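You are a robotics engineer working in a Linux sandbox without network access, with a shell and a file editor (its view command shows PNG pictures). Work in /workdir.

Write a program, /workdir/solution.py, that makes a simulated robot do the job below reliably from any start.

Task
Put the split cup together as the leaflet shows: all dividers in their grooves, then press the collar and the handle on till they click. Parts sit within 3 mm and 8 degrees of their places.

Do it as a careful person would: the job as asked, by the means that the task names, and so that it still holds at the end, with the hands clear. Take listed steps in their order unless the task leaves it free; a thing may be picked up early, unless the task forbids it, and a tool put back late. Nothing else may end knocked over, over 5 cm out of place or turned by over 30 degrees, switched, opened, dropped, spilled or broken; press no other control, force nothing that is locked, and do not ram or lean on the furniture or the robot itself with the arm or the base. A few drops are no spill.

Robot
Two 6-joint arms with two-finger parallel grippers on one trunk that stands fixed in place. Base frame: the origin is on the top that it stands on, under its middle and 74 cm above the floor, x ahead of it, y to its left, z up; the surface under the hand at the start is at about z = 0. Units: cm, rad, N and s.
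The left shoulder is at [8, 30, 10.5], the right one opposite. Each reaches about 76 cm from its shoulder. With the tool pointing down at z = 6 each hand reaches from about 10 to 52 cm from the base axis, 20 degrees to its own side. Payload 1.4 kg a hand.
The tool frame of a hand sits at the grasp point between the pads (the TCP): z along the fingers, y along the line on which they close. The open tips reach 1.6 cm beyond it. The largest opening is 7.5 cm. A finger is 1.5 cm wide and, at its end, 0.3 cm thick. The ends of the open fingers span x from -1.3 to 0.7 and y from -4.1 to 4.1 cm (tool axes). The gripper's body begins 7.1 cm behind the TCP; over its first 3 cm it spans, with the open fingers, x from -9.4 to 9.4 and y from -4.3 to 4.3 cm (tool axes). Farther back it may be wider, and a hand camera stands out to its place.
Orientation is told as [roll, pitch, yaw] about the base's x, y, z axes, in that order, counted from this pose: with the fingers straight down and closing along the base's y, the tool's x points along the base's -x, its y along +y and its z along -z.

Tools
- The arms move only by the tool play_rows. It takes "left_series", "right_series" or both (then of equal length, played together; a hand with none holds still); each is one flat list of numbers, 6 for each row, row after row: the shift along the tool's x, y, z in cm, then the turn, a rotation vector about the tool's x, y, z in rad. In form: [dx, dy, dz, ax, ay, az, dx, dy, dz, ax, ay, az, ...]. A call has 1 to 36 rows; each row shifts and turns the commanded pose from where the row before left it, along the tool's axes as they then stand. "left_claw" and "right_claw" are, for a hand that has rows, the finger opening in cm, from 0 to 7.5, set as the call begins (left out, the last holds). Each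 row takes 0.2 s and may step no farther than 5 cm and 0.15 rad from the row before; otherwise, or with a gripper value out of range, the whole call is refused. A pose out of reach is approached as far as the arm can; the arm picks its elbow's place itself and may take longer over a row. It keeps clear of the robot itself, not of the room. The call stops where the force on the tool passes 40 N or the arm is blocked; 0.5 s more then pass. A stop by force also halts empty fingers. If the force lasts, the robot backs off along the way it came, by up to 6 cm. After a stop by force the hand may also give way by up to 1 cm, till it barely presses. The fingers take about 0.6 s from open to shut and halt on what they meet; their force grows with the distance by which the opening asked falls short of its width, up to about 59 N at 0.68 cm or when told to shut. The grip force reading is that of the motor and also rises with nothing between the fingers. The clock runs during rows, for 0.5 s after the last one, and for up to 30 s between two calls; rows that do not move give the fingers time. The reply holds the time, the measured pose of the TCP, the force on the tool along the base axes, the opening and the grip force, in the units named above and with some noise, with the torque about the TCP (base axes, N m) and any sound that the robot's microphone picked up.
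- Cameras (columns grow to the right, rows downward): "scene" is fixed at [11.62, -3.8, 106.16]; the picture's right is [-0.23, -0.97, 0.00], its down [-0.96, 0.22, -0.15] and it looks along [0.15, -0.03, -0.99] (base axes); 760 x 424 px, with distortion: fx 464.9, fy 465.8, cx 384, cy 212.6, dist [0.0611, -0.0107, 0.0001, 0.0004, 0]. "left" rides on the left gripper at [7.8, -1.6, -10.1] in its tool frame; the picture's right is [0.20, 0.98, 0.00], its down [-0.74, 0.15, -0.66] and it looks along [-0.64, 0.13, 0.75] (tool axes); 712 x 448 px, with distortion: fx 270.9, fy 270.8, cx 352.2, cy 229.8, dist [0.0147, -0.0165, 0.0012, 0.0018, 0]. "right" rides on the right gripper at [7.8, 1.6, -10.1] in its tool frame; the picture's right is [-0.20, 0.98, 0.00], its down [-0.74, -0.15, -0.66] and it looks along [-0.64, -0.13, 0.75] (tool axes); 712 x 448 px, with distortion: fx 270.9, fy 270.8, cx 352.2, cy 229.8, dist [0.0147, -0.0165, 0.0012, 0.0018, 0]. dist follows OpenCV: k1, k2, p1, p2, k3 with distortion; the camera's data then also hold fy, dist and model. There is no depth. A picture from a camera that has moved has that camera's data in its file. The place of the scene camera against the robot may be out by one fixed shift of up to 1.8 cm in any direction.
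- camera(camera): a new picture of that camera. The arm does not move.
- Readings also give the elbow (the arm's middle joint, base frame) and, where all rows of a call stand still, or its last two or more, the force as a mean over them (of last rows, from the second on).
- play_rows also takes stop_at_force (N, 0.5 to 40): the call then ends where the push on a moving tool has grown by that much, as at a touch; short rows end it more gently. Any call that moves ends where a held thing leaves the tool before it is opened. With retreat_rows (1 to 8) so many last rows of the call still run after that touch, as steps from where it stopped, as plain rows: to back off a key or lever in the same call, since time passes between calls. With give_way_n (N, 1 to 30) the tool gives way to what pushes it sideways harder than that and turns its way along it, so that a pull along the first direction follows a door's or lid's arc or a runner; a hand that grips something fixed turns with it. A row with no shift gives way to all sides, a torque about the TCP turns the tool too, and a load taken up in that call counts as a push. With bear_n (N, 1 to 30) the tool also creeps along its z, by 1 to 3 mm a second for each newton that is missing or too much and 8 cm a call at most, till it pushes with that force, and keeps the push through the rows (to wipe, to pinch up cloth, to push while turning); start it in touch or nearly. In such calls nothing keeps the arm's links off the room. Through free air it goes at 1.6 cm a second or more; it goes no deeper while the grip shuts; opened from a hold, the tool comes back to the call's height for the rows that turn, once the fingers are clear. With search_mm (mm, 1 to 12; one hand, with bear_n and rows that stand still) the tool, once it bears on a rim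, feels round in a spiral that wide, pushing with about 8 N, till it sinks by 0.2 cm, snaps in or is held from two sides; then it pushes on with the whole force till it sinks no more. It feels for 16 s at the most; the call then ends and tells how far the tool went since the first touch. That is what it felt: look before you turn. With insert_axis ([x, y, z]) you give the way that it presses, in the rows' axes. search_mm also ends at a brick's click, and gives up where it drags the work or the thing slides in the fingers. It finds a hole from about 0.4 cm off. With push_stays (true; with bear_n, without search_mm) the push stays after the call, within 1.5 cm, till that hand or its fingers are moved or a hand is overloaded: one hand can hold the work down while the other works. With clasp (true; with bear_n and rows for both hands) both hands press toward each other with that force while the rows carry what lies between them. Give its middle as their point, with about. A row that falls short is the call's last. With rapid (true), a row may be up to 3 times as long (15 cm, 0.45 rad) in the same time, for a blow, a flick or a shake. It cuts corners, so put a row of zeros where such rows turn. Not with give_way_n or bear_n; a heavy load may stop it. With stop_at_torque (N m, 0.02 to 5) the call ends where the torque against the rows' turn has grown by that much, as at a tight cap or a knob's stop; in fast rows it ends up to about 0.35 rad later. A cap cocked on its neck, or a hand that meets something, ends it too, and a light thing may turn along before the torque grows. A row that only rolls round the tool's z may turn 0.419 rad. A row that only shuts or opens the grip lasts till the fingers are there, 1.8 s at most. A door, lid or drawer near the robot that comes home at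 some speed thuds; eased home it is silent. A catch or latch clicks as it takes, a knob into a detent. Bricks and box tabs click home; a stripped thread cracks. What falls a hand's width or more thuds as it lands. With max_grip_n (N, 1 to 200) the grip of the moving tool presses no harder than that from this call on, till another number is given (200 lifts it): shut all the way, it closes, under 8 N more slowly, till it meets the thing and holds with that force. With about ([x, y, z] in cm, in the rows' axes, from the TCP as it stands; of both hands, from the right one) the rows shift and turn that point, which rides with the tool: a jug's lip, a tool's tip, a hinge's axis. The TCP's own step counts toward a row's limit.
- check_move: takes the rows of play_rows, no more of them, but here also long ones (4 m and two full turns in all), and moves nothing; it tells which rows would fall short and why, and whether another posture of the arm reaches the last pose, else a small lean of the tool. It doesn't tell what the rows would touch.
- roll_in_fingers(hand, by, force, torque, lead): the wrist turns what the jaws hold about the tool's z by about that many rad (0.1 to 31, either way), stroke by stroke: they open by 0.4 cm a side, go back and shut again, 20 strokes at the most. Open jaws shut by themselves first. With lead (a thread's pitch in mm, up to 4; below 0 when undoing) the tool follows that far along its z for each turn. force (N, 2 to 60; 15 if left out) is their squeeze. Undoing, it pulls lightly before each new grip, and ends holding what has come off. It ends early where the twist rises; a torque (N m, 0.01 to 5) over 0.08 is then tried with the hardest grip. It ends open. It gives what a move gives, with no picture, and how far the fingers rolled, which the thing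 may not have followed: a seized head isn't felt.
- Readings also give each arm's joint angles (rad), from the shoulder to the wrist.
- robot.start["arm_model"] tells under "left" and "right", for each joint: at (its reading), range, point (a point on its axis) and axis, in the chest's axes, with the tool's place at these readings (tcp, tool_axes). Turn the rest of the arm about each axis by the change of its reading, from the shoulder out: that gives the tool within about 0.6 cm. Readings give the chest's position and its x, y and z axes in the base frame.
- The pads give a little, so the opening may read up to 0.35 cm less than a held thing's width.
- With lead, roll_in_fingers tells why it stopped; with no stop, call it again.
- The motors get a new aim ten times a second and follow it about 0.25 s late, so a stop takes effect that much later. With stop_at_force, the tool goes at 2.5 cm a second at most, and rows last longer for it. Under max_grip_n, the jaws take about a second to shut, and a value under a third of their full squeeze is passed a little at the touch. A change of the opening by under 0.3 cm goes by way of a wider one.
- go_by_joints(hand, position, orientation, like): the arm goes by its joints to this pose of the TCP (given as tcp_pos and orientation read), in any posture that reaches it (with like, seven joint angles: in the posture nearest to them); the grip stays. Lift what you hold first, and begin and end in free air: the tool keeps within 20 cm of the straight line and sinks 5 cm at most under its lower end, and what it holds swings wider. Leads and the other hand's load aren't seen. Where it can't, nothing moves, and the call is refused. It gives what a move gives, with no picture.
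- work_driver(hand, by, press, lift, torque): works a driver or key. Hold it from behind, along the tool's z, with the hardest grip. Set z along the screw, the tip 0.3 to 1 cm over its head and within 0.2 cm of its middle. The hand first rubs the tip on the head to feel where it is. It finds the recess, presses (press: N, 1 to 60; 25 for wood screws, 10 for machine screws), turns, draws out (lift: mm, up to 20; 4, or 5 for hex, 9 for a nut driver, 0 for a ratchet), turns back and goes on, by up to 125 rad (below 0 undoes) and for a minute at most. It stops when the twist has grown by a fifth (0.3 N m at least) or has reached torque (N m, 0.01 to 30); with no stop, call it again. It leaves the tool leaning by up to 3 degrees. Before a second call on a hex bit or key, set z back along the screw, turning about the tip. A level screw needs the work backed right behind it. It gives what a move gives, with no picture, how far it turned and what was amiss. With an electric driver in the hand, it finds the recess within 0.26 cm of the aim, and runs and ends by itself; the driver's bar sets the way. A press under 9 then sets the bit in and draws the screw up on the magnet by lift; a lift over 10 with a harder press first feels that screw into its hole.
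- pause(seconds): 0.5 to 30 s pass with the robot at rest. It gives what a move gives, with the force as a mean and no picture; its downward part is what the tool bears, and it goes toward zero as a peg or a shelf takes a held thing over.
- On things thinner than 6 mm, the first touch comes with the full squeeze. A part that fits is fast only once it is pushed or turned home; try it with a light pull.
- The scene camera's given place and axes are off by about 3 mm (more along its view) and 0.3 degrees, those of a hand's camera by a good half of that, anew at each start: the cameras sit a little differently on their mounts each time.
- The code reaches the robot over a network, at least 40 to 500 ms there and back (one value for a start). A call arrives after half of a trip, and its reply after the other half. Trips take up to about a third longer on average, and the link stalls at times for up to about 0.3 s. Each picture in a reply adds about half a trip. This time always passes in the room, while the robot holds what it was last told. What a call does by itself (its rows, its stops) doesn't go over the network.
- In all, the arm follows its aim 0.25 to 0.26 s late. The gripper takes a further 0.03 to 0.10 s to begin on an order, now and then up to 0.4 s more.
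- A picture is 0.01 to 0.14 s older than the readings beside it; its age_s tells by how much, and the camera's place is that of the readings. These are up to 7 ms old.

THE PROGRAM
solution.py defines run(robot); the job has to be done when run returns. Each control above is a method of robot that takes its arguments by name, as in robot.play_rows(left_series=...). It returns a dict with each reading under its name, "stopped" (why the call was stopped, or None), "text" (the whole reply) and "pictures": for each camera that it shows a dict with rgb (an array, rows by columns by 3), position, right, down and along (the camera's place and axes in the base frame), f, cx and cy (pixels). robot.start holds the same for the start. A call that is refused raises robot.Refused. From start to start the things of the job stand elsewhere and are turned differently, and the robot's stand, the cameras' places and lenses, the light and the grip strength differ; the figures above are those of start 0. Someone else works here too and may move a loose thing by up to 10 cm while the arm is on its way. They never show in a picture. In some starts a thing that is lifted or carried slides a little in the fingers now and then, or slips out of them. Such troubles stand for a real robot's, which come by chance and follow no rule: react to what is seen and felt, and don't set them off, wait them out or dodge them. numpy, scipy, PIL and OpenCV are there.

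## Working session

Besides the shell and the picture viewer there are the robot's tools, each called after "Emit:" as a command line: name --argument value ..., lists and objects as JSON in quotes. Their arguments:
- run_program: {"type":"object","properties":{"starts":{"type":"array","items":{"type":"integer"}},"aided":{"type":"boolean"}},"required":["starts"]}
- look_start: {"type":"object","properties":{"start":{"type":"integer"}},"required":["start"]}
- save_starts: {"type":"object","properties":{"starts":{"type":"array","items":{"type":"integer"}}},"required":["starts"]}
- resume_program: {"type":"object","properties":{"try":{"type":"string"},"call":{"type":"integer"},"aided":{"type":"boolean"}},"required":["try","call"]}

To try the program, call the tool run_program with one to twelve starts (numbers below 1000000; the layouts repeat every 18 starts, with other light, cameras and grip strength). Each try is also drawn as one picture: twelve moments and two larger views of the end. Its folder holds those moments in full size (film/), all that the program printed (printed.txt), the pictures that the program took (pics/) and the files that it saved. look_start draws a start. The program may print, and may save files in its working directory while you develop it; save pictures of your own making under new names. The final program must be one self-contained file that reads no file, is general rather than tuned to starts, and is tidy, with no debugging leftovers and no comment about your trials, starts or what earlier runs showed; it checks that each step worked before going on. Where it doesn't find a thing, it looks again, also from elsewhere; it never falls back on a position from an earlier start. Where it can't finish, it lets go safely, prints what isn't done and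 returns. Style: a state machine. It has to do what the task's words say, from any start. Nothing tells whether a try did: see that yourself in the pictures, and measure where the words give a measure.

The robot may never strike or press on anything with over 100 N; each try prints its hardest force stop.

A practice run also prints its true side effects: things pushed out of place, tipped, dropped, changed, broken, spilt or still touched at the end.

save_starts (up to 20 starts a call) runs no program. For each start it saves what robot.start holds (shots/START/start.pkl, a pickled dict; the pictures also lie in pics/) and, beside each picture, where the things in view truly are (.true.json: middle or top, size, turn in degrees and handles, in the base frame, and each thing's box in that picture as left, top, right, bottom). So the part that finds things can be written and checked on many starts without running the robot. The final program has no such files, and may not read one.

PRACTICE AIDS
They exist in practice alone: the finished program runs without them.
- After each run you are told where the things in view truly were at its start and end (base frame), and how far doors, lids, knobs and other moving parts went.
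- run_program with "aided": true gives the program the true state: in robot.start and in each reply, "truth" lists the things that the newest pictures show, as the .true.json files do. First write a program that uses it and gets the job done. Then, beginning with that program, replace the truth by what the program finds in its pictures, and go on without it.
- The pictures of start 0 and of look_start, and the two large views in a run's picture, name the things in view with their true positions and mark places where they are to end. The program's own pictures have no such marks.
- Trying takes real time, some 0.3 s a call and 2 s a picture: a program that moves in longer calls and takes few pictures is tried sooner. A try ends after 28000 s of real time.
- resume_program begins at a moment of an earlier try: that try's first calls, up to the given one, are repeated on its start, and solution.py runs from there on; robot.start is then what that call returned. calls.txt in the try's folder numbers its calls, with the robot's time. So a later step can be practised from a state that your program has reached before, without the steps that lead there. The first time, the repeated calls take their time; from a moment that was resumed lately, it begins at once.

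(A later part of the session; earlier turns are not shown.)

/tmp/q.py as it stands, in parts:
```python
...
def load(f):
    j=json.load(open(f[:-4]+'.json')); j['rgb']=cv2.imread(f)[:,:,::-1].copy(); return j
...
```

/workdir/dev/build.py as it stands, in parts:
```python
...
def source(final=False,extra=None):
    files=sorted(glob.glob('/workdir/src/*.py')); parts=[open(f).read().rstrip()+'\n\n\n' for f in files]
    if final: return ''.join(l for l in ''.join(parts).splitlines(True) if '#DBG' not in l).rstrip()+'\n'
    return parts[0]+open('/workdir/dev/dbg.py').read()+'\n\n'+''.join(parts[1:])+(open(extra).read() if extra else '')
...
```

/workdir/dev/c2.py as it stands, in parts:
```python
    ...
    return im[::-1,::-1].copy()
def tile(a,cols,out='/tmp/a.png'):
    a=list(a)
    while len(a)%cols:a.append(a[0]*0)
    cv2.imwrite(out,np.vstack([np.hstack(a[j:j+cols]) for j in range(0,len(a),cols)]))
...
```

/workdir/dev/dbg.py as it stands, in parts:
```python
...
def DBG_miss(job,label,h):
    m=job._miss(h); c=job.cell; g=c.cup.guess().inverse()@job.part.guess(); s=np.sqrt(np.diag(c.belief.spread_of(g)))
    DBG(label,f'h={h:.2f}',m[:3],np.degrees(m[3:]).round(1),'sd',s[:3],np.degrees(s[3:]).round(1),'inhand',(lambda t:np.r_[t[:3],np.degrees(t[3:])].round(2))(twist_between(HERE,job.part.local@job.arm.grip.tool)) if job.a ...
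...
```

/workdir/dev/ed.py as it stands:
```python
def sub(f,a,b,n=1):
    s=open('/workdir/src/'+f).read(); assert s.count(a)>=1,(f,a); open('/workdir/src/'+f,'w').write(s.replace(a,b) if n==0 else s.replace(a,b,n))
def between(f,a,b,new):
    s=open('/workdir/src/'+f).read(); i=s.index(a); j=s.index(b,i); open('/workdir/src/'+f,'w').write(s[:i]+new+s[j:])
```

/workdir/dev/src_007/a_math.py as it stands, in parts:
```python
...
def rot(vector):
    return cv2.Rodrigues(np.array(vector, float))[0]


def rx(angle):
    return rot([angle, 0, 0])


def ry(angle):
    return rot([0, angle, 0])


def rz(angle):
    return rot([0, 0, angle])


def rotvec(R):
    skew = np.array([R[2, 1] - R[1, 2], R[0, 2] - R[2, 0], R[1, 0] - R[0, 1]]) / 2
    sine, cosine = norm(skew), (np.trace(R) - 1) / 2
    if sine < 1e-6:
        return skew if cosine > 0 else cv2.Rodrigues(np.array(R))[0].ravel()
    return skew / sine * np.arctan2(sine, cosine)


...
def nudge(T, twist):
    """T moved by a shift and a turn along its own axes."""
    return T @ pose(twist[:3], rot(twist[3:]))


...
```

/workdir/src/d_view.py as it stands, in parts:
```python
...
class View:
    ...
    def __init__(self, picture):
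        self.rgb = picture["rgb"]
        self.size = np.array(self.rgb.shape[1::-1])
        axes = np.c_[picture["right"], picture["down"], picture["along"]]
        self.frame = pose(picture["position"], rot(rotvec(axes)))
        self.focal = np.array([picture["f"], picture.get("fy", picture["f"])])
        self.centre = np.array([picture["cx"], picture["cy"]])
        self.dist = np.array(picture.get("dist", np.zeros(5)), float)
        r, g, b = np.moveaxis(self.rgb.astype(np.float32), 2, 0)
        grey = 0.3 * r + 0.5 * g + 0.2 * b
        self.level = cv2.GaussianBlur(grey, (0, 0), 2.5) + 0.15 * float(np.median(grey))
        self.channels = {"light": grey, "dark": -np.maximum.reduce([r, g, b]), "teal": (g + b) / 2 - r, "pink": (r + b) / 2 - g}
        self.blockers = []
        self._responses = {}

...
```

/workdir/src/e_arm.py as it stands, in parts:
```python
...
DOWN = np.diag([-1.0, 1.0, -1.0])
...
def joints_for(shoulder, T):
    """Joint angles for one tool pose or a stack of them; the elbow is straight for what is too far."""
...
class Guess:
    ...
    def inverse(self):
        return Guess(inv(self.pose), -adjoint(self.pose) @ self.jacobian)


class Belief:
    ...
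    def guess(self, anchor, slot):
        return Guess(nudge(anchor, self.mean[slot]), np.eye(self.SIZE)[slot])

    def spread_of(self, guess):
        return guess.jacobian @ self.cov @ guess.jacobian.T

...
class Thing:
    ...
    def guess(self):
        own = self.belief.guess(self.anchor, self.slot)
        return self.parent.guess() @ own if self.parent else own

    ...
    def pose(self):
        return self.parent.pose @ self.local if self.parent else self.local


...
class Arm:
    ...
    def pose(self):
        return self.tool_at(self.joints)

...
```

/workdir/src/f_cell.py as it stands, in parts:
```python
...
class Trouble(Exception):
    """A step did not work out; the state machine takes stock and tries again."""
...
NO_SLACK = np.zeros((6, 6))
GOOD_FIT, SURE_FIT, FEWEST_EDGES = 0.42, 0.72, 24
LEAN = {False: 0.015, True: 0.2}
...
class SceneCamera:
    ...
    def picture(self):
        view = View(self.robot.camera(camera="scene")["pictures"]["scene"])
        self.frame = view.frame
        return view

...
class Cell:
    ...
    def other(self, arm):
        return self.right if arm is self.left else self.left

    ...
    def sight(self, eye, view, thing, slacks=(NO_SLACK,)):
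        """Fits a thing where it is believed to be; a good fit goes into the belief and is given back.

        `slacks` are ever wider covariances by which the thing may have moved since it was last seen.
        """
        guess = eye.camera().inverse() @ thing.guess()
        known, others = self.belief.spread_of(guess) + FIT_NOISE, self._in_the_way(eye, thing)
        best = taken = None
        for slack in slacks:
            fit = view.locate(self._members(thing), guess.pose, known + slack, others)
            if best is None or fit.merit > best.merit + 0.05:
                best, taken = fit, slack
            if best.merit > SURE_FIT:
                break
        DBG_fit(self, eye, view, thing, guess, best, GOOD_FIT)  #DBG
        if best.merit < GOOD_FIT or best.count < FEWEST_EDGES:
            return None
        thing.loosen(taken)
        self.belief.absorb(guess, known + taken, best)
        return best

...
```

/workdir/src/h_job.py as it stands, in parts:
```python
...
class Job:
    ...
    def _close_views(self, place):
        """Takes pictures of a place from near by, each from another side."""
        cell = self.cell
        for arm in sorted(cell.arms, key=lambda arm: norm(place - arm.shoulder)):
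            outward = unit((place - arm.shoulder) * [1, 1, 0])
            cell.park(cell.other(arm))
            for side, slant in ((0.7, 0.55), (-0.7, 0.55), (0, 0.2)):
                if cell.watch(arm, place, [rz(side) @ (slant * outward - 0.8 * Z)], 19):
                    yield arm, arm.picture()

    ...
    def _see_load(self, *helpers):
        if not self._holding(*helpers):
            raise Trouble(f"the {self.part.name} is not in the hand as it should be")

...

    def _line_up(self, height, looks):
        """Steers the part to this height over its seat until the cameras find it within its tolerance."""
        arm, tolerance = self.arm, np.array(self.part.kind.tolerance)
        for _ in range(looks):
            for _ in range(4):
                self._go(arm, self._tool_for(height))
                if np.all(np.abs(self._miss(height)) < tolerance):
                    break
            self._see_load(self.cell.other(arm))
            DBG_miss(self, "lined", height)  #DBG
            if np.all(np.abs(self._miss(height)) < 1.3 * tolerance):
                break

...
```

```bash
cd /workdir/dev; grep -n -B8 -A1 "TROUBLE" ../runs/010_start29/log.txt | head -14 | cut -c1-170; echo; ./lg 010_start24 0 330 | grep -E "TROUBLE|STATE (pick|find|lower|bring)|!!|engaged|PLAN|blocked" | cut -c1-150 | head -50
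```

```text
219-[153 324s] lowered [ 0.01 -0.03  4.79] left lag [0.02 0.02 0.02] F [1.7, -2.8, 1.5] open 0.2 grip 52.5
220-[154 326s] lowered [0.01 0.02 2.89] left lag [-0.01  0.01 -0.09] F [1.8, -1.4, 0.8] open 0.2 grip 52.3
221-[155 328s] lowered [0.05 0.03 0.81] left lag [-0.03  0.04  0.08] F [1.4, -1.9, 1.2] open 0.2 grip 52.3
222-[156 329s] home [0.08 0.02 0.09] left lag [ 0.    0.07 -0.4 ] F [2.8, -3.1, 3.5] open 0.2 grip 51.4
223-[157 329s]    l:cup                  merit 0.81 n 430 mis 0 [0.1  0.02 0.  ] [ 0.  -0.1  0. ] 
224-[157 329s]    l:first short divider  merit 0.66 n 17 mis 0 [0. 0. 0.] [ 0.  0. -0.] 
225-[158 329s]    r:cup                  merit 0.68 n 409 mis 1 [-0.    0.02  0.02] [ 0.1 -0.   0.1] 
226-[158 329s]    r:first short divider  merit 0.65 n 18 mis 0 [ 0.14  0.   -0.04] [ 0.  -0.2 -0. ] 
227:[158 329s] TROUBLE the first short divider is not in the hand as it should be
228-[158 329s] STATE recover first short divider
--
284-[193 374s] lowered [-0.04 -0.02  4.78] left lag [-0.02 -0.02  0.03] F [2.3, -1.9, 1.1] open 0.2 grip 52.4
285-[194 376s] lowered [0.02 0.05 2.75] left lag [-0.01  0.02  0.04] F [2.4, -2.5, 1.0] open 0.2 grip 51.9
286-[195 378s] lowered [0.04 0.01 0.77] left lag [ 0.04  0.   -0.01] F [2.9, -2.4, 1.1] open 0.2 grip 52.0

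[17] STATE find first tall
[43] PLAN right w0.28 at[.3 . 10.7] z[-. .5 -.9] x[. -.9 -.5] room0.29 c0.2 | seat right w0.28 at[.3 . 10.7] z[-. .5 -.9] x[. -.9 -.5] room0.32 c0.3 |
[43] STATE pick first tall
[52] STATE bring first tall
[78] engaged h=6.15 [-.53 .07 .28] [1.6 1.7 .2] sd [.04 .03 .04] [.2 .3 .2] inhand [-.04 -.03 .02 -.17 -.4 .26]
[98] engaged h=6.15 [-.03 .29 .05] [1.3 .6 .1] sd [.04 .02 .04] [.2 .3 .2] inhand [-.02 -.02 -.03 -.1 -.21 .28]
[110] engaged h=6.15 [. -.02 .02] [.9 -. -.6] sd [.04 .02 .04] [.2 .3 .2] inhand [-.04 -.02 -.03 -.15 -.1 .3]
[133] engaged h=6.15 [.14 -.03 -.26] [-. -1.3 .3] sd [.04 .02 .03] [.2 .3 .2] inhand [.03 -.01 -.1 -.03 -.38 .27]
[133] STATE lower first tall
[145] PLAN right w0.28 at[.3 . 10.7] z[-. .6 -.8] x[. -.8 -.6] room0.15 c0.4 | seat right w0.28 at[.3 . 10.7] z[-. .6 -.8] x[. -.8 -.6] room0.34 c0.7 
[145] STATE pick second tall
[146] TROUBLE the right arm found no free way
[148] PLAN right w0.28 at[.3 . 10.7] z[-. .6 -.8] x[. -.8 -.6] room0.15 c0.4 | seat right w0.28 at[.3 . 10.7] z[. .6 -.8] x[-.3 -.7 -.6] room0.33 c0.6
[148] STATE pick second tall
[158] STATE bring second tall
[188] engaged h=6.15 [.3 -.48 -.73] [-. .4 .6] sd [.31 .36 .32] [.9 .6 .7] inhand [-.08 -.01 -.06 -.12 -.74 .3]
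[188] STATE lower second tall
[189] blocked
[208] engaged h=6.15 [.19 .05 -.28] [-.8 -.5 -1.] sd [.3 .35 .32] [.9 .6 .7] inhand [-.11 -.01 -.05 -.03 -.54 .2]
[208] STATE lower second tall
[209] blocked
[230] engaged h=6.15 [.17 -.48 -.39] [.7 -.6 1.4] sd [.3 .35 .3] [.9 .7 .8] inhand [-.13 -.01 -.02 .01 .08 .29]
[230] STATE lower second tall
[231] blocked
[242] engaged h=6.15 [-.24 -.19 .03] [-.5 1.9 .8] sd [.31 .35 .31] [.9 .7 .8] inhand [-.13 -.01 -.03 -.07 .33 .29]
[265] engaged h=6.15 [-.32 -.22 -.33] [.6 .3 .9] sd [.3 .35 .3] [.9 .7 .8] inhand [-.13 -.01 -.06 -.03 -.41 .24]
[265] STATE lower second tall
[266] blocked
[290] engaged h=6.15 [.33 -.32 -.56] [.6 -.7 .7] sd [.3 .35 .29] [.9 .7 .8] inhand [-.13 -.01 -.06 -.03 .02 .26]
[290] STATE lower second tall
[291] blocked
[303] engaged h=6.15 [.25 .06 -.44] [1.6 -1.4 1.9] sd [.31 .35 .3] [.9 .8 .8] inhand [-.14 -.02 -.07 -.01 -.3 .28]
[303] STATE lower second tall
[304] blocked
[326] engaged h=6.15 [.24 .07 -.31] [1.2 .1 .5] sd [.3 .34 .29] [.9 .8 .9] inhand [-.13 -.02 -.07 -.12 -.2 .27]
[326] STATE lower second tall
[327] blocked
[330] TROUBLE the second tall does not go in
```

```bash
cd /workdir/dev; ./lg 010_start24 143 170 all | cut -c1-170 | head -40; ./lg 010_start24 52 80 | cut -c1-150 | head -20
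```

```text
[143] STATE check first tall
[144] l:cup merit .74 n 504 mis 5 [-.03 .01 -.03] [-. -. -.] 
[144] l:first tall merit .83 n 66 mis 0 [-.04 .04 -.06] [. -.4 .] 
[145] checked h=0.00 [.01 .02 -.03] [-.3 -.2 -.5] sd [.13 .12 .1] [.9 .7 .9] inhand 
[145] [([30.4, -13.0, 7.6], -91.0, 0), ([33.5, 13.0, 7.2], -90.0, 0), ([26.5, 13.0, 6.3], -90.0, 0), ([33.5, 1.0, 6.3], -90.0, 0), ([35.5, -13.0, 3.4], -90.0, 0)]
[145] STATE choose first tall
[145] STATE make_plan second tall
[145] PLAN right w0.28 at[.3 . 10.7] z[-. .6 -.8] x[. -.8 -.6] room0.15 c0.4 | seat right w0.28 at[.3 . 10.7] z[-. .6 -.8] x[. -.8 -.6] room0.34 c0.7 | meet None | spot N
[145] STATE pick second tall
[146] TROUBLE the right arm found no free way
[146] STATE recover second tall
[148] r:cup merit .85 n 560 mis 14 [-1.01 -.05 .63] [-9.9 4. -14.7] 
[148] STATE make_plan second tall
[148] PLAN right w0.28 at[.3 . 10.7] z[-. .6 -.8] x[. -.8 -.6] room0.15 c0.4 | seat right w0.28 at[.3 . 10.7] z[. .6 -.8] x[-.3 -.7 -.6] room0.33 c0.6 | meet None | spot 
[148] STATE pick second tall
[150] r:second tall merit .88 n 92 mis 1 [.06 -.07 .09] [-.5 .2 .2] 
[153] r:second tall merit .85 n 83 mis 0 [.05 .02 -.1] [-. -.1 .2] 
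[156] grasped [-.11 . -.01 . -. -.] right lag [-.11 .07 -.06] F [-.29, .01, -.53] open .19 grip 49.3
[157] lifted right lag [.09 .12 -.39] F [-5.5, -5.4, -4.1] open .19 grip 50.1
[158] r:second tall merit .84 n 96 mis 1 [.42 -.04 .02] [-.4 -2.1 -.4] 
[158] STATE bring second tall
[160] helper [28.77 -4.08 17.36] [.46 -.52 -.72] 23.384090939208345
[161] r:cup merit .23 n 254 mis 31 [1.82 -1.7 -1.62] [-3.4 -3. -.6] REJ
[161] r:second tall merit .82 n 95 mis 1 [-.14 .02 .] [.2 .7 .] 
[162] l:cup merit .26 n 431 mis 1 [.11 -.43 -.42] [-.5 .3 -.4] REJ
[162] l:second tall merit .31 n 119 mis 3 [-.61 .48 .88] [1.1 -.3 1.] REJ
[162] arrived h=7.75 [1.37 -.43 -.95] [-11.6 -3.1 -14.5] sd [.41 .42 .41] [.9 1.3 .9] inhand [-.11 -.02 -.03 .01 1.19 .41]
[166] r:cup merit .23 n 252 mis 18 [1.15 -1.77 -1.37] [-3.2 -2.2 -.2] REJ
[166] r:second tall merit .83 n 96 mis 0 [-.1 .01 .] [.1 .5 .1] 
[167] l:cup merit .29 n 429 mis 1 [.02 -.44 -.06] [-.4 .1 -.4] REJ
[167] l:second tall merit .90 n 126 mis 4 [-.22 .04 .32] [.9 2. -.6] 
[167] lined h=7.05 [-.12 .05 .05] [.6 .8 .8] sd [.31 .36 .35] [.9 .7 .7] inhand [-.08 -.01 -.05 .03 -.42 .31]
[167] STATE align second tall
[52] STATE bring first tall
[54] helper [26.39 -3.65 14.96] [.65 -.51 -.57] 23.363470840701453
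[56] arrived h=7.75 [-.37 -.04 .25] [.8 1. .9] sd [.05 .03 .04] [.2 .4 .2] inhand [-. -.03 .03 -.1 -.18 .23]
[60] lined h=7.05 [.51 -.11 -.38] [.1 -1.2 .4] sd [.04 .02 .04] [.2 .3 .2] inhand [-.02 -.03 .03 -.1 -.16 .23]
[60] STATE align first tall
[64] lined h=6.50 [.15 -.14 -.09] [-1.4 .1 -1.7] sd [.04 .03 .04] [.2 .3 .3] inhand [-.01 -.03 .02 -.12 .02 .31]
[70] lined h=6.50 [-.07 -.16 -.08] [-1. .6 -.8] sd [.04 .03 .04] [.2 .3 .3] inhand [-.04 -.03 .04 -.1 -.18 .32]
[75] lined h=6.50 [-.36 .04 .32] [1. .4 .9] sd [.04 .02 .04] [.2 .3 .2] inhand [-.06 -.04 .04 -.12 -.19 .27]
[75] STATE engage first tall
[76] pushed 0 [-.59 .25 .33] right lag [.02 -.15 -.94] F [1.8, 1.4, 5.6] open .2 grip 50.0
[78] engaged h=6.15 [-.53 .07 .28] [1.6 1.7 .2] sd [.04 .03 .04] [.2 .3 .2] inhand [-.04 -.03 .02 -.17 -.4 .26]
[78] STATE draw_back first tall
```

```bash
cd /workdir/dev; cat > c8.py <<'EOF'
from replay import *
import numpy as np
st,log=pickle.load(open('/workdir/runs/010_start24/calls.pkl','rb'))
G={'__name__':'builtins'}; exec(source(),G); globals().update({k:v for k,v in G.items() if k[0]!='_'})
def rp(r,s): 
    a,b,c=r[s+'_orientation']; return pose(r[s+'_tcp_pos'],rz(c)@ry(b)@rx(a)@DOWN)
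sh=np.array([6,-30,10.5])
for i in (142,145,148): n,k,r=log[i]; print(i+1,n,list(k),r['right_joint angles'],joints_for(sh,rp(r,'right')),r['stopped'],[l for l in r['text'].splitlines() if 'reach' in l])
T=rp(log[142][2],'right')
n,k,r=log[145]
for row in np.reshape(k.get('right_series',[]),(-1,6)):
    T=nudge(T,row); print(row,joints_for(sh,T))
for i in (143,144,146,147): n,k,r=log[i]; print(i+1,n,list(k),k.get('camera'))
EOF
python3 c8.py; grep -n "^\[14[5-8]" ../runs/010_start24/log.txt | cut -c1-200
```

```text
143 play_rows ['right_series'] [0.445, -0.042, 0.0, 1.749, 1.232, 1.107, -1.012] [ 0.44 -0.04  0.18 -0.34  0.47  1.01] None []
146 play_rows ['left_series'] [0.445, -0.04, 0.0, 1.749, 1.232, 1.108, -1.012] [ 0.44 -0.04  0.18 -0.34  0.46  1.01] None []
149 play_rows ['right_series', 'right_claw'] [1.131, 0.438, 0.0, 1.248, 0.977, 1.349, -0.661] [ 1.13  0.44 -0.32 -0.59  0.22  0.66] None []
144 camera ['camera'] left
145 camera ['camera'] right
147 camera ['camera'] left
148 camera ['camera'] right
187:[145 319s] checked h=0.00 [ 0.01  0.02 -0.03] [-0.3 -0.2 -0.5] sd [0.13 0.12 0.1 ] [0.9 0.7 0.9] inhand 
188:[145 319s] [([30.4, -13.0, 7.6], -91.0, 0), ([33.5, 13.0, 7.2], -90.0, 0), ([26.5, 13.0, 6.3], -90.0, 0), ([33.5, 1.0, 6.3], -90.0, 0), ([35.5, -13.0, 3.4], -90.0, 0)]
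189:[145 319s] STATE choose first tall divider
190:[145 319s] STATE make_plan second tall divider
191:[145 319s] PLAN right w0.28 at[ 0.3  0.  10.7] z[-0.   0.6 -0.8] x[ 0.  -0.8 -0.6] room0.15 c0.4 | seat right w0.28 at[ 0.3  0.  10.7] z[-0.   0.6 -0.8] x[ 0.  -0.8 -0.6] room0.34 c0.7 | meet None
192:[145 319s] STATE pick second tall divider
193:[146 326s] TROUBLE the right arm found no free way
194:[146 326s] STATE recover second tall divider
195:[148 326s]    r:cup                  merit 0.85 n 560 mis 14 [-1.01 -0.05  0.63] [ -9.9   4.  -14.7] 
196:[148 326s] STATE make_plan second tall divider
197:[148 326s] PLAN right w0.28 at[ 0.3  0.  10.7] z[-0.   0.6 -0.8] x[ 0.  -0.8 -0.6] room0.15 c0.4 | seat right w0.28 at[ 0.3  0.  10.7] z[ 0.   0.6 -0.8] x[-0.3 -0.7 -0.6] room0.33 c0.6 | meet None
198:[148 326s] STATE pick second tall divider
```

```bash
cd /workdir/dev; cat > pv.py <<'EOF'
import sys,pickle,cv2,numpy as np
# usage: pv.py run call call ...  -> /tmp/a.png (hand pictures turned upright)
import glob
d=glob.glob('/workdir/runs/'+sys.argv[1]+'*')[0]; st,log=pickle.load(open(d+'/calls.pkl','rb')); first=int(open(d+'/log.txt').readline()[1:].split()[0]); ims=[]
for c in sys.argv[2:]:
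    n,k,r=log[int(c)-1-first]; nm,p=list(r['pictures'].items())[0]; im=cv2.imdecode(p['png'],1)[:,:,::-1]
    im=cv2.resize(im if nm=='scene' else im[::-1,::-1],(712,448)); im=np.clip(255*(im/255.)**.8,0,255).astype(np.uint8); cv2.putText(im,f'{c} {nm}',(4,16),0,.6,(0,255,255),2); ims.append(im)
    print(c,[(x['name'],x['centre'],x.get('yaw'),x.get('tilt')) for x in r.get('truth') or [] if not any(w in x['name'] for w in('shirt','board','leaflet'))])
if len(ims)>1:
    if len(ims)%2: ims.append(ims[0]*0)
    ims=[np.vstack([np.hstack(ims[j:j+2]) for j in range(0,len(ims),2)])]
cv2.imwrite('/tmp/a.png',ims[0])
EOF
python3 pv.py 010_start24 144 145 147 148
```

```text
144 [('tall divider', [30.4, -13.0, 7.6], -91.0, 0), ('tall divider', [33.5, 13.0, 7.2], -90.0, 0), ('short divider', [26.5, 13.0, 6.3], -90.0, 0), ('short divider', [33.5, 1.0, 6.3], -90.0, 0), ('spout collar', [40.2, -31.6, 2.7], 29.0, 0), ('cup handle', [40.6, -6.9, 2.6], -65.0, 90), ('split cup', [29.5, -14.0, 5.3], -91.0, 0)]
145 [('tall divider', [30.4, -13.0, 7.6], -91.0, 0), ('tall divider', [33.5, 13.0, 7.2], -90.0, 0), ('short divider', [26.5, 13.0, 6.3], -90.0, 0), ('short divider', [33.5, 1.0, 6.3], -90.0, 0), ('spout collar', [40.2, -31.6, 2.7], 29.0, 0), ('cup handle', [40.6, -6.9, 2.6], -65.0, 90), ('split cup', [29.5, -14.0, 5.3], -91.0, 0)]
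147 [('tall divider', [30.4, -13.0, 7.6], -91.0, 0), ('tall divider', [33.5, 13.0, 7.2], -90.0, 0), ('short divider', [26.5, 13.0, 6.3], -90.0, 0), ('short divider', [33.5, 1.0, 6.3], -90.0, 0), ('spout collar', [40.2, -31.6, 2.7], 29.0, 0), ('cup handle', [40.6, -6.9, 2.6], -65.0, 90), ('split cup', [29.5, -14.0, 5.3], -91.0, 0)]
148 [('tall divider', [30.4, -13.0, 7.6], -91.0, 0), ('tall divider', [33.5, 13.0, 7.2], -90.0, 0), ('short divider', [26.5, 13.0, 6.3], -90.0, 0), ('short divider', [33.5, 1.0, 6.3], -90.0, 0), ('spout collar', [40.2, -31.6, 2.7], 29.0, 0), ('cup handle', [40.6, -6.9, 2.6], -65.0, 90), ('split cup', [29.5, -14.0, 5.3], -91.0, 0)]
```

View /tmp/a.png

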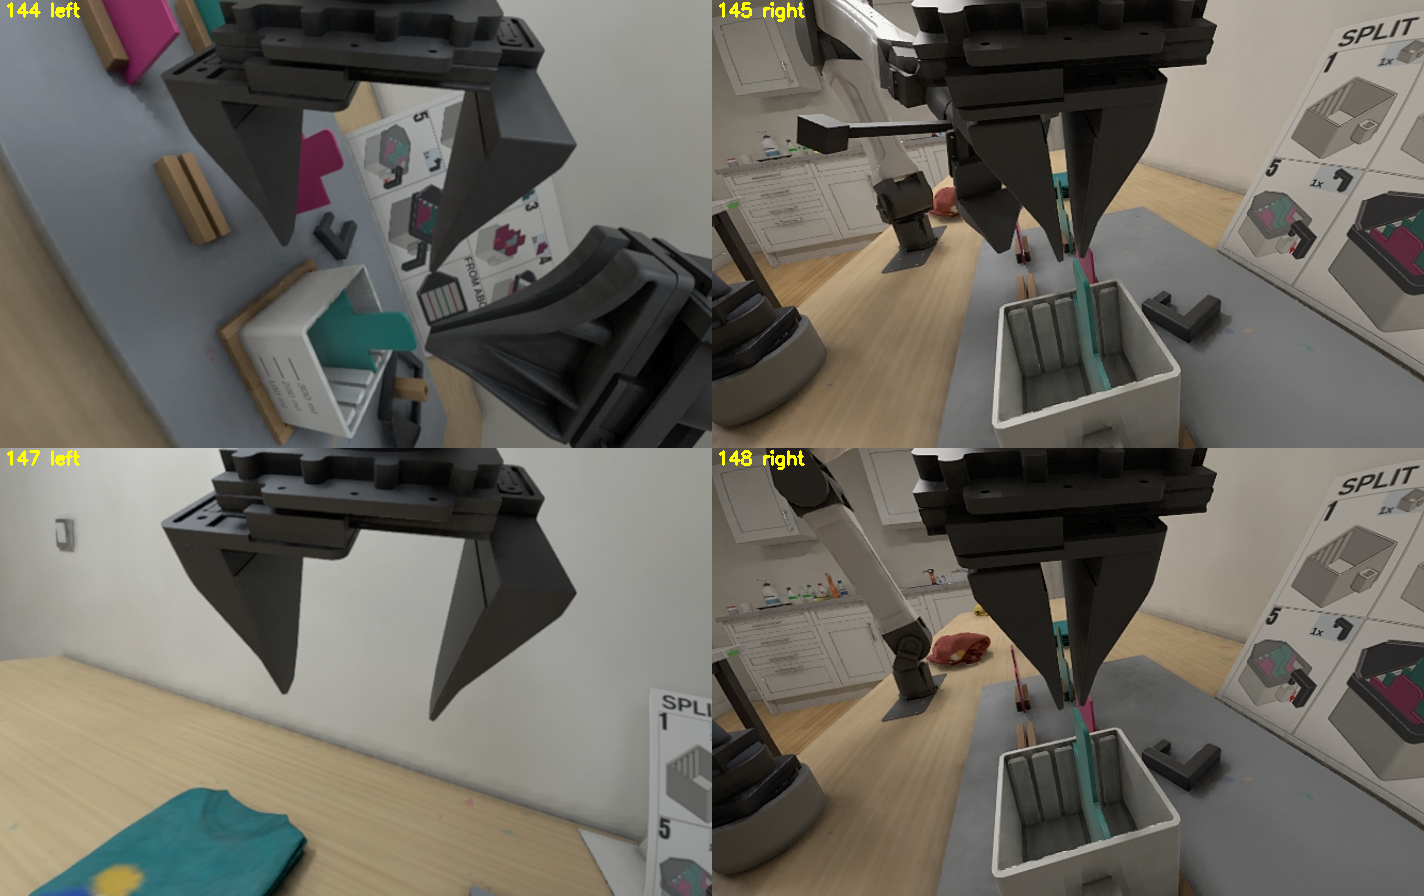

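```bash
cd /workdir/dev; cat > c8.py <<'EOF'
from replay import *
import numpy as np,glob
G={'__name__':'builtins'}; exec(source(),G); globals().update({k:v for k,v in G.items() if k[0]!='_'})
for d in sorted(glob.glob('/workdir/runs/010*')):
    st,log=pickle.load(open(d+'/calls.pkl','rb')); e=[]
    for i,(n,k,r) in enumerate(log):
        if n=='camera':
            p=list(r['pictures'].values())[0]; A=np.c_[p['right'],p['down'],p['along']]; u,_,v=np.linalg.svd(A)
            e.append((round(np.degrees(norm(rotvec((u@v).T@rot(rotvec(A))))),2),i+1))
    print(d[-11:],sorted(e)[::-1][:8])
EOF
python3 c8.py; python3 - <<'EOF'
from ed import *
sub('d_view.py','''        axes = np.c_[picture["right"], picture["down"], picture["along"]]
        self.frame = pose(picture["position"], rot(rotvec(axes)))
''','''        u, _, v = np.linalg.svd(np.c_[picture["right"], picture["down"], picture["along"]])
        self.frame = pose(picture["position"], u @ v)
''')
sub('f_cell.py','best.count < FEWEST_EDGES:','(thing is self.cup and best.count < FEWEST_EDGES):')
sub('f_cell.py','0.72, 24','0.72, 50')
sub('h_job.py','''    def _line_up(self''','''    def _see_both(self):
        """Measures the part against the cup, with both hands' cameras."""
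        cell = self.cell
        self._see_load(cell.other(self.arm))
        doubt = cell.belief.spread_of(cell.cup.guess().inverse() @ self.part.guess())
        if np.trace(doubt[:3, :3]) > 0.4 ** 2:
            raise Trouble("the cup is not seen where it stood")

    def _line_up(self''')
sub('h_job.py','''            self._see_load(self.cell.other(arm))
            DBG_miss(self, "lined"''','''            self._see_both()
            DBG_miss(self, "lined"''')
sub('h_job.py','''        self._see_load(self.cell.other(arm))
        DBG_miss(self, "engaged"''','''        self._see_both()
        DBG_miss(self, "engaged"''')
EOF
./lg 010_start20 0 400 | grep -E "STATE (pick|find|lower|hand|set|press|check)|!!|engaged|PLAN|blocked|home|harder|checked|helper|search|\('collar" | cut -c1-140 | tail -42;  ./lg 010_start35 0 600 | grep -E "engaged|PLAN|no plan|TROUBLE|put_aside" | cut -c1-100 | head -40
```

```text
010_start20 [(np.float64(2.9), 216), (np.float64(2.52), 167), (np.float64(2.5), 173), (np.float64(2.28), 183), (np.float64(2.24), 164), (np.float64(2.09), 47), (np.float64(2.03), 157), (np.float64(1.85), 54)]
010_start24 [(np.float64(111.37), 145), (np.float64(19.12), 161), (np.float64(17.84), 148), (np.float64(10.26), 316), (np.float64(6.93), 123), (np.float64(6.83), 184), (np.float64(4.73), 117), (np.float64(3.46), 274)]
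010_start29 [(np.float64(4.59), 427), (np.float64(2.23), 436), (np.float64(2.05), 449), (np.float64(1.64), 442), (np.float64(1.33), 446), (np.float64(1.3), 416), (np.float64(1.18), 456), (np.float64(0.78), 221)]
010_start35 [(np.float64(4.85), 280), (np.float64(3.75), 304), (np.float64(3.6), 209), (np.float64(3.24), 290), (np.float64(3.24), 287), (np.float64(3.14), 218), (np.float64(3.05), 203), (np.float64(2.5), 296)]
[138] STATE lower first short
[142] home [.1 .02 -.02] left lag [.03 -.01 -.49] F [1.2, -.4, 4.2] open .21 grip 56.8
[149] PLAN left w0.28 at[-.3 . 8.8] z[. -.5 -.9] x[-. .9 -.5] room0.24 c0.0 | seat left w0.28 at[-.3 . 8.8] z[. -.5 -.9] x[-. .9 -.5] room0.
[151] helper [26.54 -6.48 14.72] [.64 .51 -.57] 22.931398202561127
[164] engaged h=6.15 [.07 .06 -.04] [.6 -.4 -.2] sd [.07 .03 .05] [.2 .4 .2] inhand [-.13 -.01 -.08 .02 -.29 .24]
[173] engaged h=6.15 [.04 -.03 -.47] [-.1 -.1 -.2] sd [.05 .03 .03] [.2 .4 .2] inhand [-.12 -.01 -.09 -.01 -.34 .23]
[173] STATE lower first short
[177] home [.06 .07 .01] left lag [-.01 -.06 -.45] F [5.9, -4.2, 4.4] open .21 grip 56.1
[179] home h=0.00 [-. .04 .02] [.2 -.2 .1] sd [.08 .04 .05] [.3 .5 .3] inhand [-.12 -.01 -.09 .02 -.35 .24]
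[181] STATE check first short
[183] checked h=0.00 [. .01 .03] [.4 -.2 .1] sd [.18 .09 .16] [.7 1.3 .6] inhand 
[183] PLAN left w0.28 at[-.3 . 8.9] z[. -.5 -.9] x[-. .9 -.5] room0.23 c0.3 | seat left w0.28 at[-.3 . 8.9] z[. -.5 -.9] x[-. .9 -.5] room0.
[183] STATE pick second short
[194] helper [21.42 -6.79 14.74] [.64 .51 -.57] 23.097037199363683
[206] engaged h=6.15 [-.04 -.06 -.42] [.1 -. .4] sd [.06 .03 .05] [.2 .4 .2] inhand [.06 -.01 -.15 -.05 .38 .14]
[206] STATE lower second short
[210] home [.05 -.05 -.01] left lag [.1 -.05 -.31] F [-4.6, 4.9, -1.6] open .16 grip 55.5
[212] home h=0.00 [-.02 -.01 .11] [.2 .8 .] sd [.11 .05 .06] [.3 .8 .3] inhand [-.14 -.01 -.17 -.07 1.26 .1]
[214] STATE check second short
[216] checked h=0.00 [-.06 .03 .06] [-. .4 .] sd [.18 .07 .16] [.5 1.3 .5] inhand 
[216] PLAN right w1.16 at[4. -.2 1.9] z[. -. -1.] x[.1 1. -.] room0.32 c0.1 | seat None | meet None | spot [28. -12. 2.]
[216] STATE pick collar
[228] STATE set_down collar
[237] PLAN right w0.87 at[.2 -4.4 2.2] z[.2 .3 -.9] x[-.5 -.8 -.3] room0.39 c0.2 | seat right w0.87 at[.2 -4.4 2.2] z[-. .3 -.9] x[. -.9 -.3
[237] STATE pick collar
[247] helper [22.85 15.04 23.96] [.46 -.52 -.73] 31.92891861581602
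[259] engaged h=1.00 [-.02 -.02 -.53] [.4 -. -.] sd [.03 .03 .03] [.3 .3 .2] inhand [-.1 -.02 .15 .43 -.32 .07]
[259] STATE lower collar
[260] !! right None ['heard: snap']
[260] home [-.05 .05 .15] right lag [-.03 .07 -.59] F [-1.5, 2.1, 4.0] open .74 grip 55.9
[263] STATE check collar
[265] checked h=0.00 [. .01 .05] [. .1 .] sd [.03 .02 .04] [.3 .3 .2] inhand 
[265] PLAN right w1.28 at[3.8 1. -3.7] z[-. -. -1.] x[. 1. -.] room0.44 c0.1 | seat left w1.6 at[2.1 . 1.5] z[-. -.2 -1.] x[-. 1. -.2] room0
[265] STATE pick handle
[278] STATE hand_over handle
[300] helper [17.47 -12.68 16.32] [.76 .33 -.56] 28.727742972331363
[315] engaged h=2.20 [.04 .02 -.45] [-. -.1 .2] sd [.03 .03 .04] [.4 .4 .5] inhand [.09 -.01 -.25 .41 .57 .31]
[315] STATE lower handle
[317] !! left None ['heard: snap']
[317] home [.01 .03 -.1] left lag [-.04 -.08 -.17] F [-2.5, 2.3, .5] open 1.53 grip 56.2
[319] STATE check handle
[321] checked h=0.00 [.01 -.03 -.1] [-.1 -.4 .6] sd [.03 .04 .05] [.5 .7 .7] inhand 
[72] PLAN right w0.28 at[.3 . 10.7] z[-. .5 -.9] x[-. -.9 -.5] room0.25 c0.2 | seat right w0.28 at[.
[99] engaged h=6.15 [.02 .01 -.57] [-.1 . .1] sd [.04 .02 .03] [.2 .3 .2] inhand [.13 .03 -.08 -.15 
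[109] PLAN left w0.28 at[-.3 . 10.7] z[-. -.5 -.9] x[. .9 -.5] room0.30 c0.2 | seat left w0.28 at[-.
[138] engaged h=6.15 [. -.04 -.53] [.1 .1 -.1] sd [.05 .03 .04] [.2 .3 .2] inhand [. .01 -.05 -.23 -
[148] PLAN left w0.28 at[-.3 . 8.9] z[-. -.5 -.9] x[. .9 -.5] room0.29 c0.1 | seat left w0.28 at[-.3
[184] engaged h=6.15 [-.01 -.04 -.9] [-.6 .6 -.] sd [.05 .03 .03] [.2 .4 .2] inhand [-.11 .01 -.02 -
[190] TROUBLE the first short is not in the hand as it should be
[195] PLAN left w0.28 at[-.3 -. 8.9] z[. -.5 -.9] x[-. .9 -.5] room0.14 c0.0 | seat left w0.28 at[-.
[209] engaged h=6.15 [-.01 .01 -.19] [.2 -.3 .] sd [.05 .03 .04] [.2 .4 .2] inhand [-.14 .02 .04 .01
[216] TROUBLE the first short is not in the hand as it should be
[221] PLAN left w0.28 at[-.4 -. 8.9] z[-. -.5 -.9] x[-. .9 -.5] room0.13 c0.0 | seat left w0.28 at[-
[236] engaged h=6.15 [.01 .04 .13] [.3 -.4 -.1] sd [.04 .03 .04] [.2 .3 .2] inhand [-.1 .01 -.05 .01
[252] engaged h=6.15 [-.1 .04 -.04] [.5 -.1 .4] sd [.04 .03 .03] [.2 .3 .2] inhand [-.1 .01 -.05 .01
[261] engaged h=6.15 [.04 -.03 -.58] [.6 -.2 -.] sd [.05 .03 .04] [.2 .4 .2] inhand [-.12 .01 -.07 -
[267] TROUBLE the first short is not in the hand as it should be
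[272] PLAN left w0.28 at[-.3 -. 8.8] z[. -.5 -.9] x[-. .9 -.5] room0.13 c0.0 | seat left w0.28 at[-.
[287] engaged h=6.15 [-.1 .07 .05] [.4 -.2 .2] sd [.05 .03 .04] [.2 .4 .2] inhand [-.08 . -.11 -.04 
[296] engaged h=6.15 [.01 .01 -.42] [.2 -.3 .2] sd [.08 .03 .05] [.2 .5 .2] inhand [-.11 .01 -.11 -.
[302] TROUBLE the first short is not in the hand as it should be
[307] no plan
[307] STATE put_aside first short
[404] no plan
[404] TROUBLE no grip takes the first short to its seat
[470] PLAN left w3.12 at[. 1.7 6.7] z[.5 . -.9] x[-.9 . -.5] room0.16 c1.5 | seat right w0.28 at[.3 
[516] engaged h=6.15 [-.07 .06 -.01] [1. .6 .3] sd [.04 .03 .03] [.2 .3 .2] inhand [-.08 .05 -.08 .0
[525] engaged h=6.15 [-.08 -.03 -.04] [.2 .5 -.3] sd [.04 .03 .03] [.2 .3 .2] inhand [-.06 .05 -.09 
[542] engaged h=6.15 [.03 -.02 -.66] [-. -.5 -.2] sd [.04 .03 .03] [.2 .3 .2] inhand [-.05 .05 -.09 
[548] TROUBLE the first short is not in the hand as it should be
[548] TROUBLE there is no place to lay the first short down
```

```bash
cd /workdir/dev; for s in 20 24 29 35; do echo == $s; ./lg 010_start$s 15 75 | grep -E "search|\('collar" | cut -c1-90; done; ./lg 010_start35 305 470 | grep -E "search|STATE|set down" | cut -c1-90 | head -60
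```

```text
== 20
[19] search scene:collar .71 (([33.74, -25.92, 2.64]), -5, ([., ., 1.]))
[21] search right:collar .75 (([34.16, -25.78, 2.64]), -5, ([., ., 1.]))
[23] search right:collar .65 (([34.12, -25.92, 2.64]), -5, ([., ., 1.]))
[25] search scene:handle .68 (([25.45, -24.1 , 2.57]), 178, ([., 1., .]))
[27] search right:handle .63 (([25.79, -24.22, 2.57]), 180, ([., 1., .]))
[29] search right:handle .66 (([25.72, -24.2 , 2.57]), 179, ([., 1., .]))
[29] [('collar', ([34.21, -25.92, 2.62])), ('handle', ([25.72, -24.2 , 2.56]))]
== 24
[19] search scene:collar .66 (([40.83, -31.51, 2.64]), 28, ([., ., 1.]))
[21] search right:collar .55 (([40.83, -31.39, 2.64]), 29, ([., ., 1.]))
[23] search right:collar .63 (([40.94, -31.51, 2.64]), 29, ([., ., 1.]))
[25] search scene:handle .60 (([39.17, -31.51, 3.59]), 135, ([.51, . , .86]))
[27] search right:handle .56 (([46.67, -33.16, 3.59]), -140, ([.51, . , .86]))
[29] search right:handle .25 (([44.59, -31.9 , 2.57]), -62, ([., -1., .]))
[31] search right:handle .51 (([39.43, -27.59, 4.54]), 29, ([., ., -1.]))
[34] search left:handle .37 (([38.08, -32.03, 3.59]), 134, ([.51, . , .86]))
[37] search right:handle .60 (([38.65, -8.5 , 3.59]), -166, ([.51, . , .86]))
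[39] search right:handle .60 (([41.11, -6.58, 2.57]), -63, ([., 1., .]))
[41] search right:handle .52 (([38.26, -8.3 , 3.59]), -170, ([.51, . , .86]))
[43] search right:handle .55 (([40.97, -6.63, 2.57]), -65, ([., 1., .]))
[43] [('collar', ([40.95, -31.66, 2.63])), ('handle', ([40.97, -6.62, 2.56]))]
== 29
[19] search scene:collar .52 (([33.78, -21.33, 2.64]), 123, ([., ., 1.]))
[21] search right:collar .54 (([33.67, -21.35, 2.64]), 124, ([., ., 1.]))
[23] search right:collar .57 (([33.47, -21.11, 2.64]), 124, ([., ., 1.]))
[25] search scene:handle .62 (([45.6 , -2.21, 2.57]), -14, ([., 1., .]))
[27] search right:handle .48 (([45.17, -3.19, 2.57]), -14, ([., 1., .]))
[29] search right:handle .50 (([45.75, -2.37, 2.57]), -16, ([., 1., .]))
[31] search right:handle .50 (([44.88, -2.68, 2.57]), -15, ([., 1., .]))
[34] search left:handle .57 (([45.71, -2.61, 2.57]), -15, ([., 1., .]))
[34] [('collar', ([33.48, -21.09, 2.66])), ('handle', ([45.92, -2.74, 2.57]))]
== 35
[19] search scene:collar .62 (([24.84, -30.66, 2.57]), 171, ([-.03, . , -1.]))
[21] search right:collar .69 (([24.84, -30.42, 2.64]), 171, ([., ., 1.]))
[23] search right:collar .69 (([24.91, -30.74, 2.64]), 171, ([., ., 1.]))
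[25] search scene:handle .71 (([18.85, -36.61, 4.27]), -95, ([-1., ., .]))
[27] search right:handle .38 (([21.87, -35.45, 1.79]), -174, ([.51, . , .86]))
[29] search right:handle .44 (([24.65, -26.62, 4.54]), 171, ([., ., -1.]))
[31] search right:handle .56 (([21.42, -34.97, 4.27]), -8, ([-1., ., .]))
[34] search left:handle .41 (([20.83, -32.68, 2.57]), 171, ([., -1., .]))
[37] search right:handle .51 (([36.3 , -11.9 , 4.27]), -146, ([-1., ., .]))
[39] search right:handle .58 (([37.66, -8.64, 2.57]), 36, ([., 1., .]))
[41] search right:handle .51 (([37.87, -9.83, 3.59]), 48, ([.51, . , .86]))
[43] search right:handle .41 (([32.9 , -12.95, 4.27]), 179, ([-1., ., .]))
[46] search left:handle .49 (([37.57, -8.79, 3.59]), 57, ([.51, . , .86]))
[49] search right:handle .47 (([36.42, -11.62, 3.59]), -108, ([.51, . , .86]))
[52] search right:handle .54 (([37.62, -8.64, 2.57]), 35, ([., 1., .]))
[54] search right:handle .53 (([37.62, -8.65, 2.57]), 36, ([., 1., .]))
[56] search right:handle .50 (([37.33, -8.25, 3.59]), -72, ([.51, . , .86]))
[58] search right:handle .48 (([38.38, -8.72, 3.59]), -70, ([.51, . , .86]))
[61] search left:handle .52 (([37.91, -7.85, 3.59]), -63, ([.51, . , .86]))
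[63] search left:handle .52 (([32.93, 19.17, 4.27]), 89, ([-1., ., .]))
[65] search left:handle .49 (([30.96, 16.69, 3.59]), -109, ([.51, . , .86]))
[67] search left:handle .33 (([31.23, 6.42, 2.57]), -87, ([., 1., .]))
[69] search left:handle .35 (([33.28, 19.29, 4.27]), 86, ([-1., ., .]))
[72] search right:handle .41 (([19.28, -35.64, 3.59]), 91, ([.51, . , .86]))
[72] [('collar', ([24.93, -30.9 , 2.65]))]
[307] STATE make_plan first short
[307] STATE put_aside first short
[310] set down [.07 -.05 -.25 .01 -. .] left lag [.12 .01 -.21] F [1.5, -1.1, -.2] open .1
[312] STATE find first short
[315] search left:first short .39 (([46.9 , .54, 1.94]), 89, ([., 1., .]))
[317] search left:first short .25 (([47.47, -6.74, 1.94]), 95, ([., 1., .]))
[319] search scene:first short .26 (([47.68, .4 , 1.94]), 91, ([., 1., .]))
[321] search right:first short .27 (([47.95, 5.99, 1.94]), 66, ([., 1., .]))
[323] search right:first short .13 (([46.93, 1.57, 1.94]), 96, ([., 1., .]))
[326] search left:first short .36 (([48.15, -4. , 1.94]), 112, ([., 1., .]))
[329] search right:first short .32 (([42.77, 4.44, 1.94]), -126, ([., 1., .]))
[332] search left:first short .33 (([52.67, -8.62, 1.94]), 39, ([., 1., .]))
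[335] search right:first short .06 (([22.35, -35.88, 1.94]), 83, ([., 1., .]))
[338] search left:first short .91 (([48.13, .7 , 1.72]), 90, ([. , 1. , -.03]))
[340] search left:first short .91 (([48.07, .43, 1.8]), 90, ([-., 1., -.]))
[342] search scene:handle .66 (([18.99, -10.43, 4.54]), -93, ([., ., -1.]))
[344] search right:handle .45 (([19.55, -14.35, 2.75]), 93, ([., ., -1.]))
[346] search right:handle .36 (([27.41, -13.12, 4.54]), -1, ([., ., -1.]))
[348] search right:handle .49 (([24.47, -11.09, 4.27]), -88, ([-1., ., .]))
[351] search left:handle .48 (([24.35, -10.53, 4.54]), 91, ([., ., -1.]))
[354] search right:handle .51 (([38.22, -9.56, 2.57]), 37, ([., 1., .]))
[356] search right:handle .57 (([37.52, -8.49, 2.57]), 38, ([., 1., .]))
[358] search right:handle .51 (([37.38, -9.41, 3.59]), 59, ([.51, . , .86]))
[360] search right:handle .45 (([37.37, -8.34, 2.57]), 37, ([., 1., .]))
[363] search left:handle .44 (([37.26, -7.91, 3.59]), -64, ([.51, . , .86]))
[366] search right:handle .47 (([36.79, -11.81, 4.54]), -152, ([., ., -1.]))
[368] search right:handle .54 (([37.5 , -8.61, 2.57]), 37, ([., 1., .]))
[370] search right:handle .51 (([37.79, -8.81, 3.59]), -76, ([.51, . , .86]))
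[372] search right:handle .43 (([37.58, -8.67, 2.57]), 37, ([., 1., .]))
[375] search left:handle .46 (([37.53, -9.65, 3.59]), 62, ([.51, . , .86]))
[377] search left:handle .73 (([37.58, -8.05, 2.57]), 35, ([., 1., .]))
[380] search right:handle .59 (([37.49, -8.6 , 2.57]), 37, ([., 1., .]))
[382] search right:handle .50 (([37.24, -8.14, 3.59]), -70, ([.51, . , .86]))
[384] search right:handle .50 (([34.09, 2.09, 3.59]), -93, ([.51, . , .86]))
[387] search left:handle .54 (([37.78, -7.56, 3.59]), -62, ([.51, . , .86]))
[390] search right:handle .52 (([37.52, -8.65, 2.57]), 37, ([., 1., .]))
[393] search left:handle .42 (([32.31, 19.09, 4.27]), -133, ([-1., ., .]))
[395] search left:handle .33 (([32.96, 17.46, 4.27]), -92, ([-1., ., .]))
[397] search left:handle .22 (([29.58, 17.3 , 2.57]), -90, ([., 1., .]))
[400] search right:handle .50 (([19.61, -29.94, 4.27]), -97, ([-1., ., .]))
[402] search right:handle .41 (([21.83, -35.92, 4.54]), -8, ([., ., -1.]))
[404] search right:handle .41 (([19.15, -33.09, 4.54]), 84, ([., ., -1.]))
[404] STATE make_plan first short
[404] STATE recover first short
[406] STATE find first short
[409] search left:first short .88 (([48.06, .7 , 1.94]), 90, ([., 1., .]))
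[411] search left:first short .90 (([47.9 , .39, 1.94]), 90, ([., 1., .]))
[413] search scene:handle .67 (([18.98, -36.67, 4.27]), -96, ([-1., ., .]))
[415] search right:handle .29 (([22.99, -35.48, 2.47]), -8, ([-1., ., .]))
[417] search right:handle .42 (([24.91, -26.86, 4.54]), 170, ([., ., -1.]))
[419] search right:handle .52 (([37.54, -8.62, 2.57]), 36, ([., 1., .]))
[421] search right:handle .57 (([37.5 , -8.58, 2.57]), 37, ([., 1., .]))
[423] search right:handle .46 (([37.24, -8.29, 3.59]), -71, ([.51, . , .86]))
[425] search right:handle .51 (([34.17, 2.05, 3.59]), -94, ([.51, . , .86]))
[428] search left:handle .48 (([37.84, -7.77, 3.59]), -62, ([.51, . , .86]))
[431] search right:handle .44 (([36.76, -11.84, 4.54]), -152, ([., ., -1.]))
[433] search right:handle .56 (([37.55, -8.64, 2.57]), 37, ([., 1., .]))
[435] search right:handle .50 (([37.46, -9.03, 3.59]), -75, ([.51, . , .86]))
[437] search right:handle .39 (([37.44, -8.44, 2.57]), 36, ([., 1., .]))
[440] search left:handle .46 (([37.74, -7.67, 3.59]), -70, ([.51, . , .86]))
```

```bash
cd /workdir/dev; python3 - <<'EOF'
import cv2,glob,numpy as np
fs=[glob.glob(f'/workdir/runs/010_start{s}/fits/{n:04d}_*.jpg') for s,n in ((35,39),(35,41),(35,52),(35,56),(35,25),(35,46),(24,25),(24,37),(24,39),(24,41),(29,27),(29,31))]
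ims=[cv2.imread(sorted(f)[-1]) for f in fs]
cv2.imwrite('/tmp/a.png',np.vstack([np.hstack(ims[j:j+4]) for j in (0,4,8)]))
EOF
```

```text
(no output)
```

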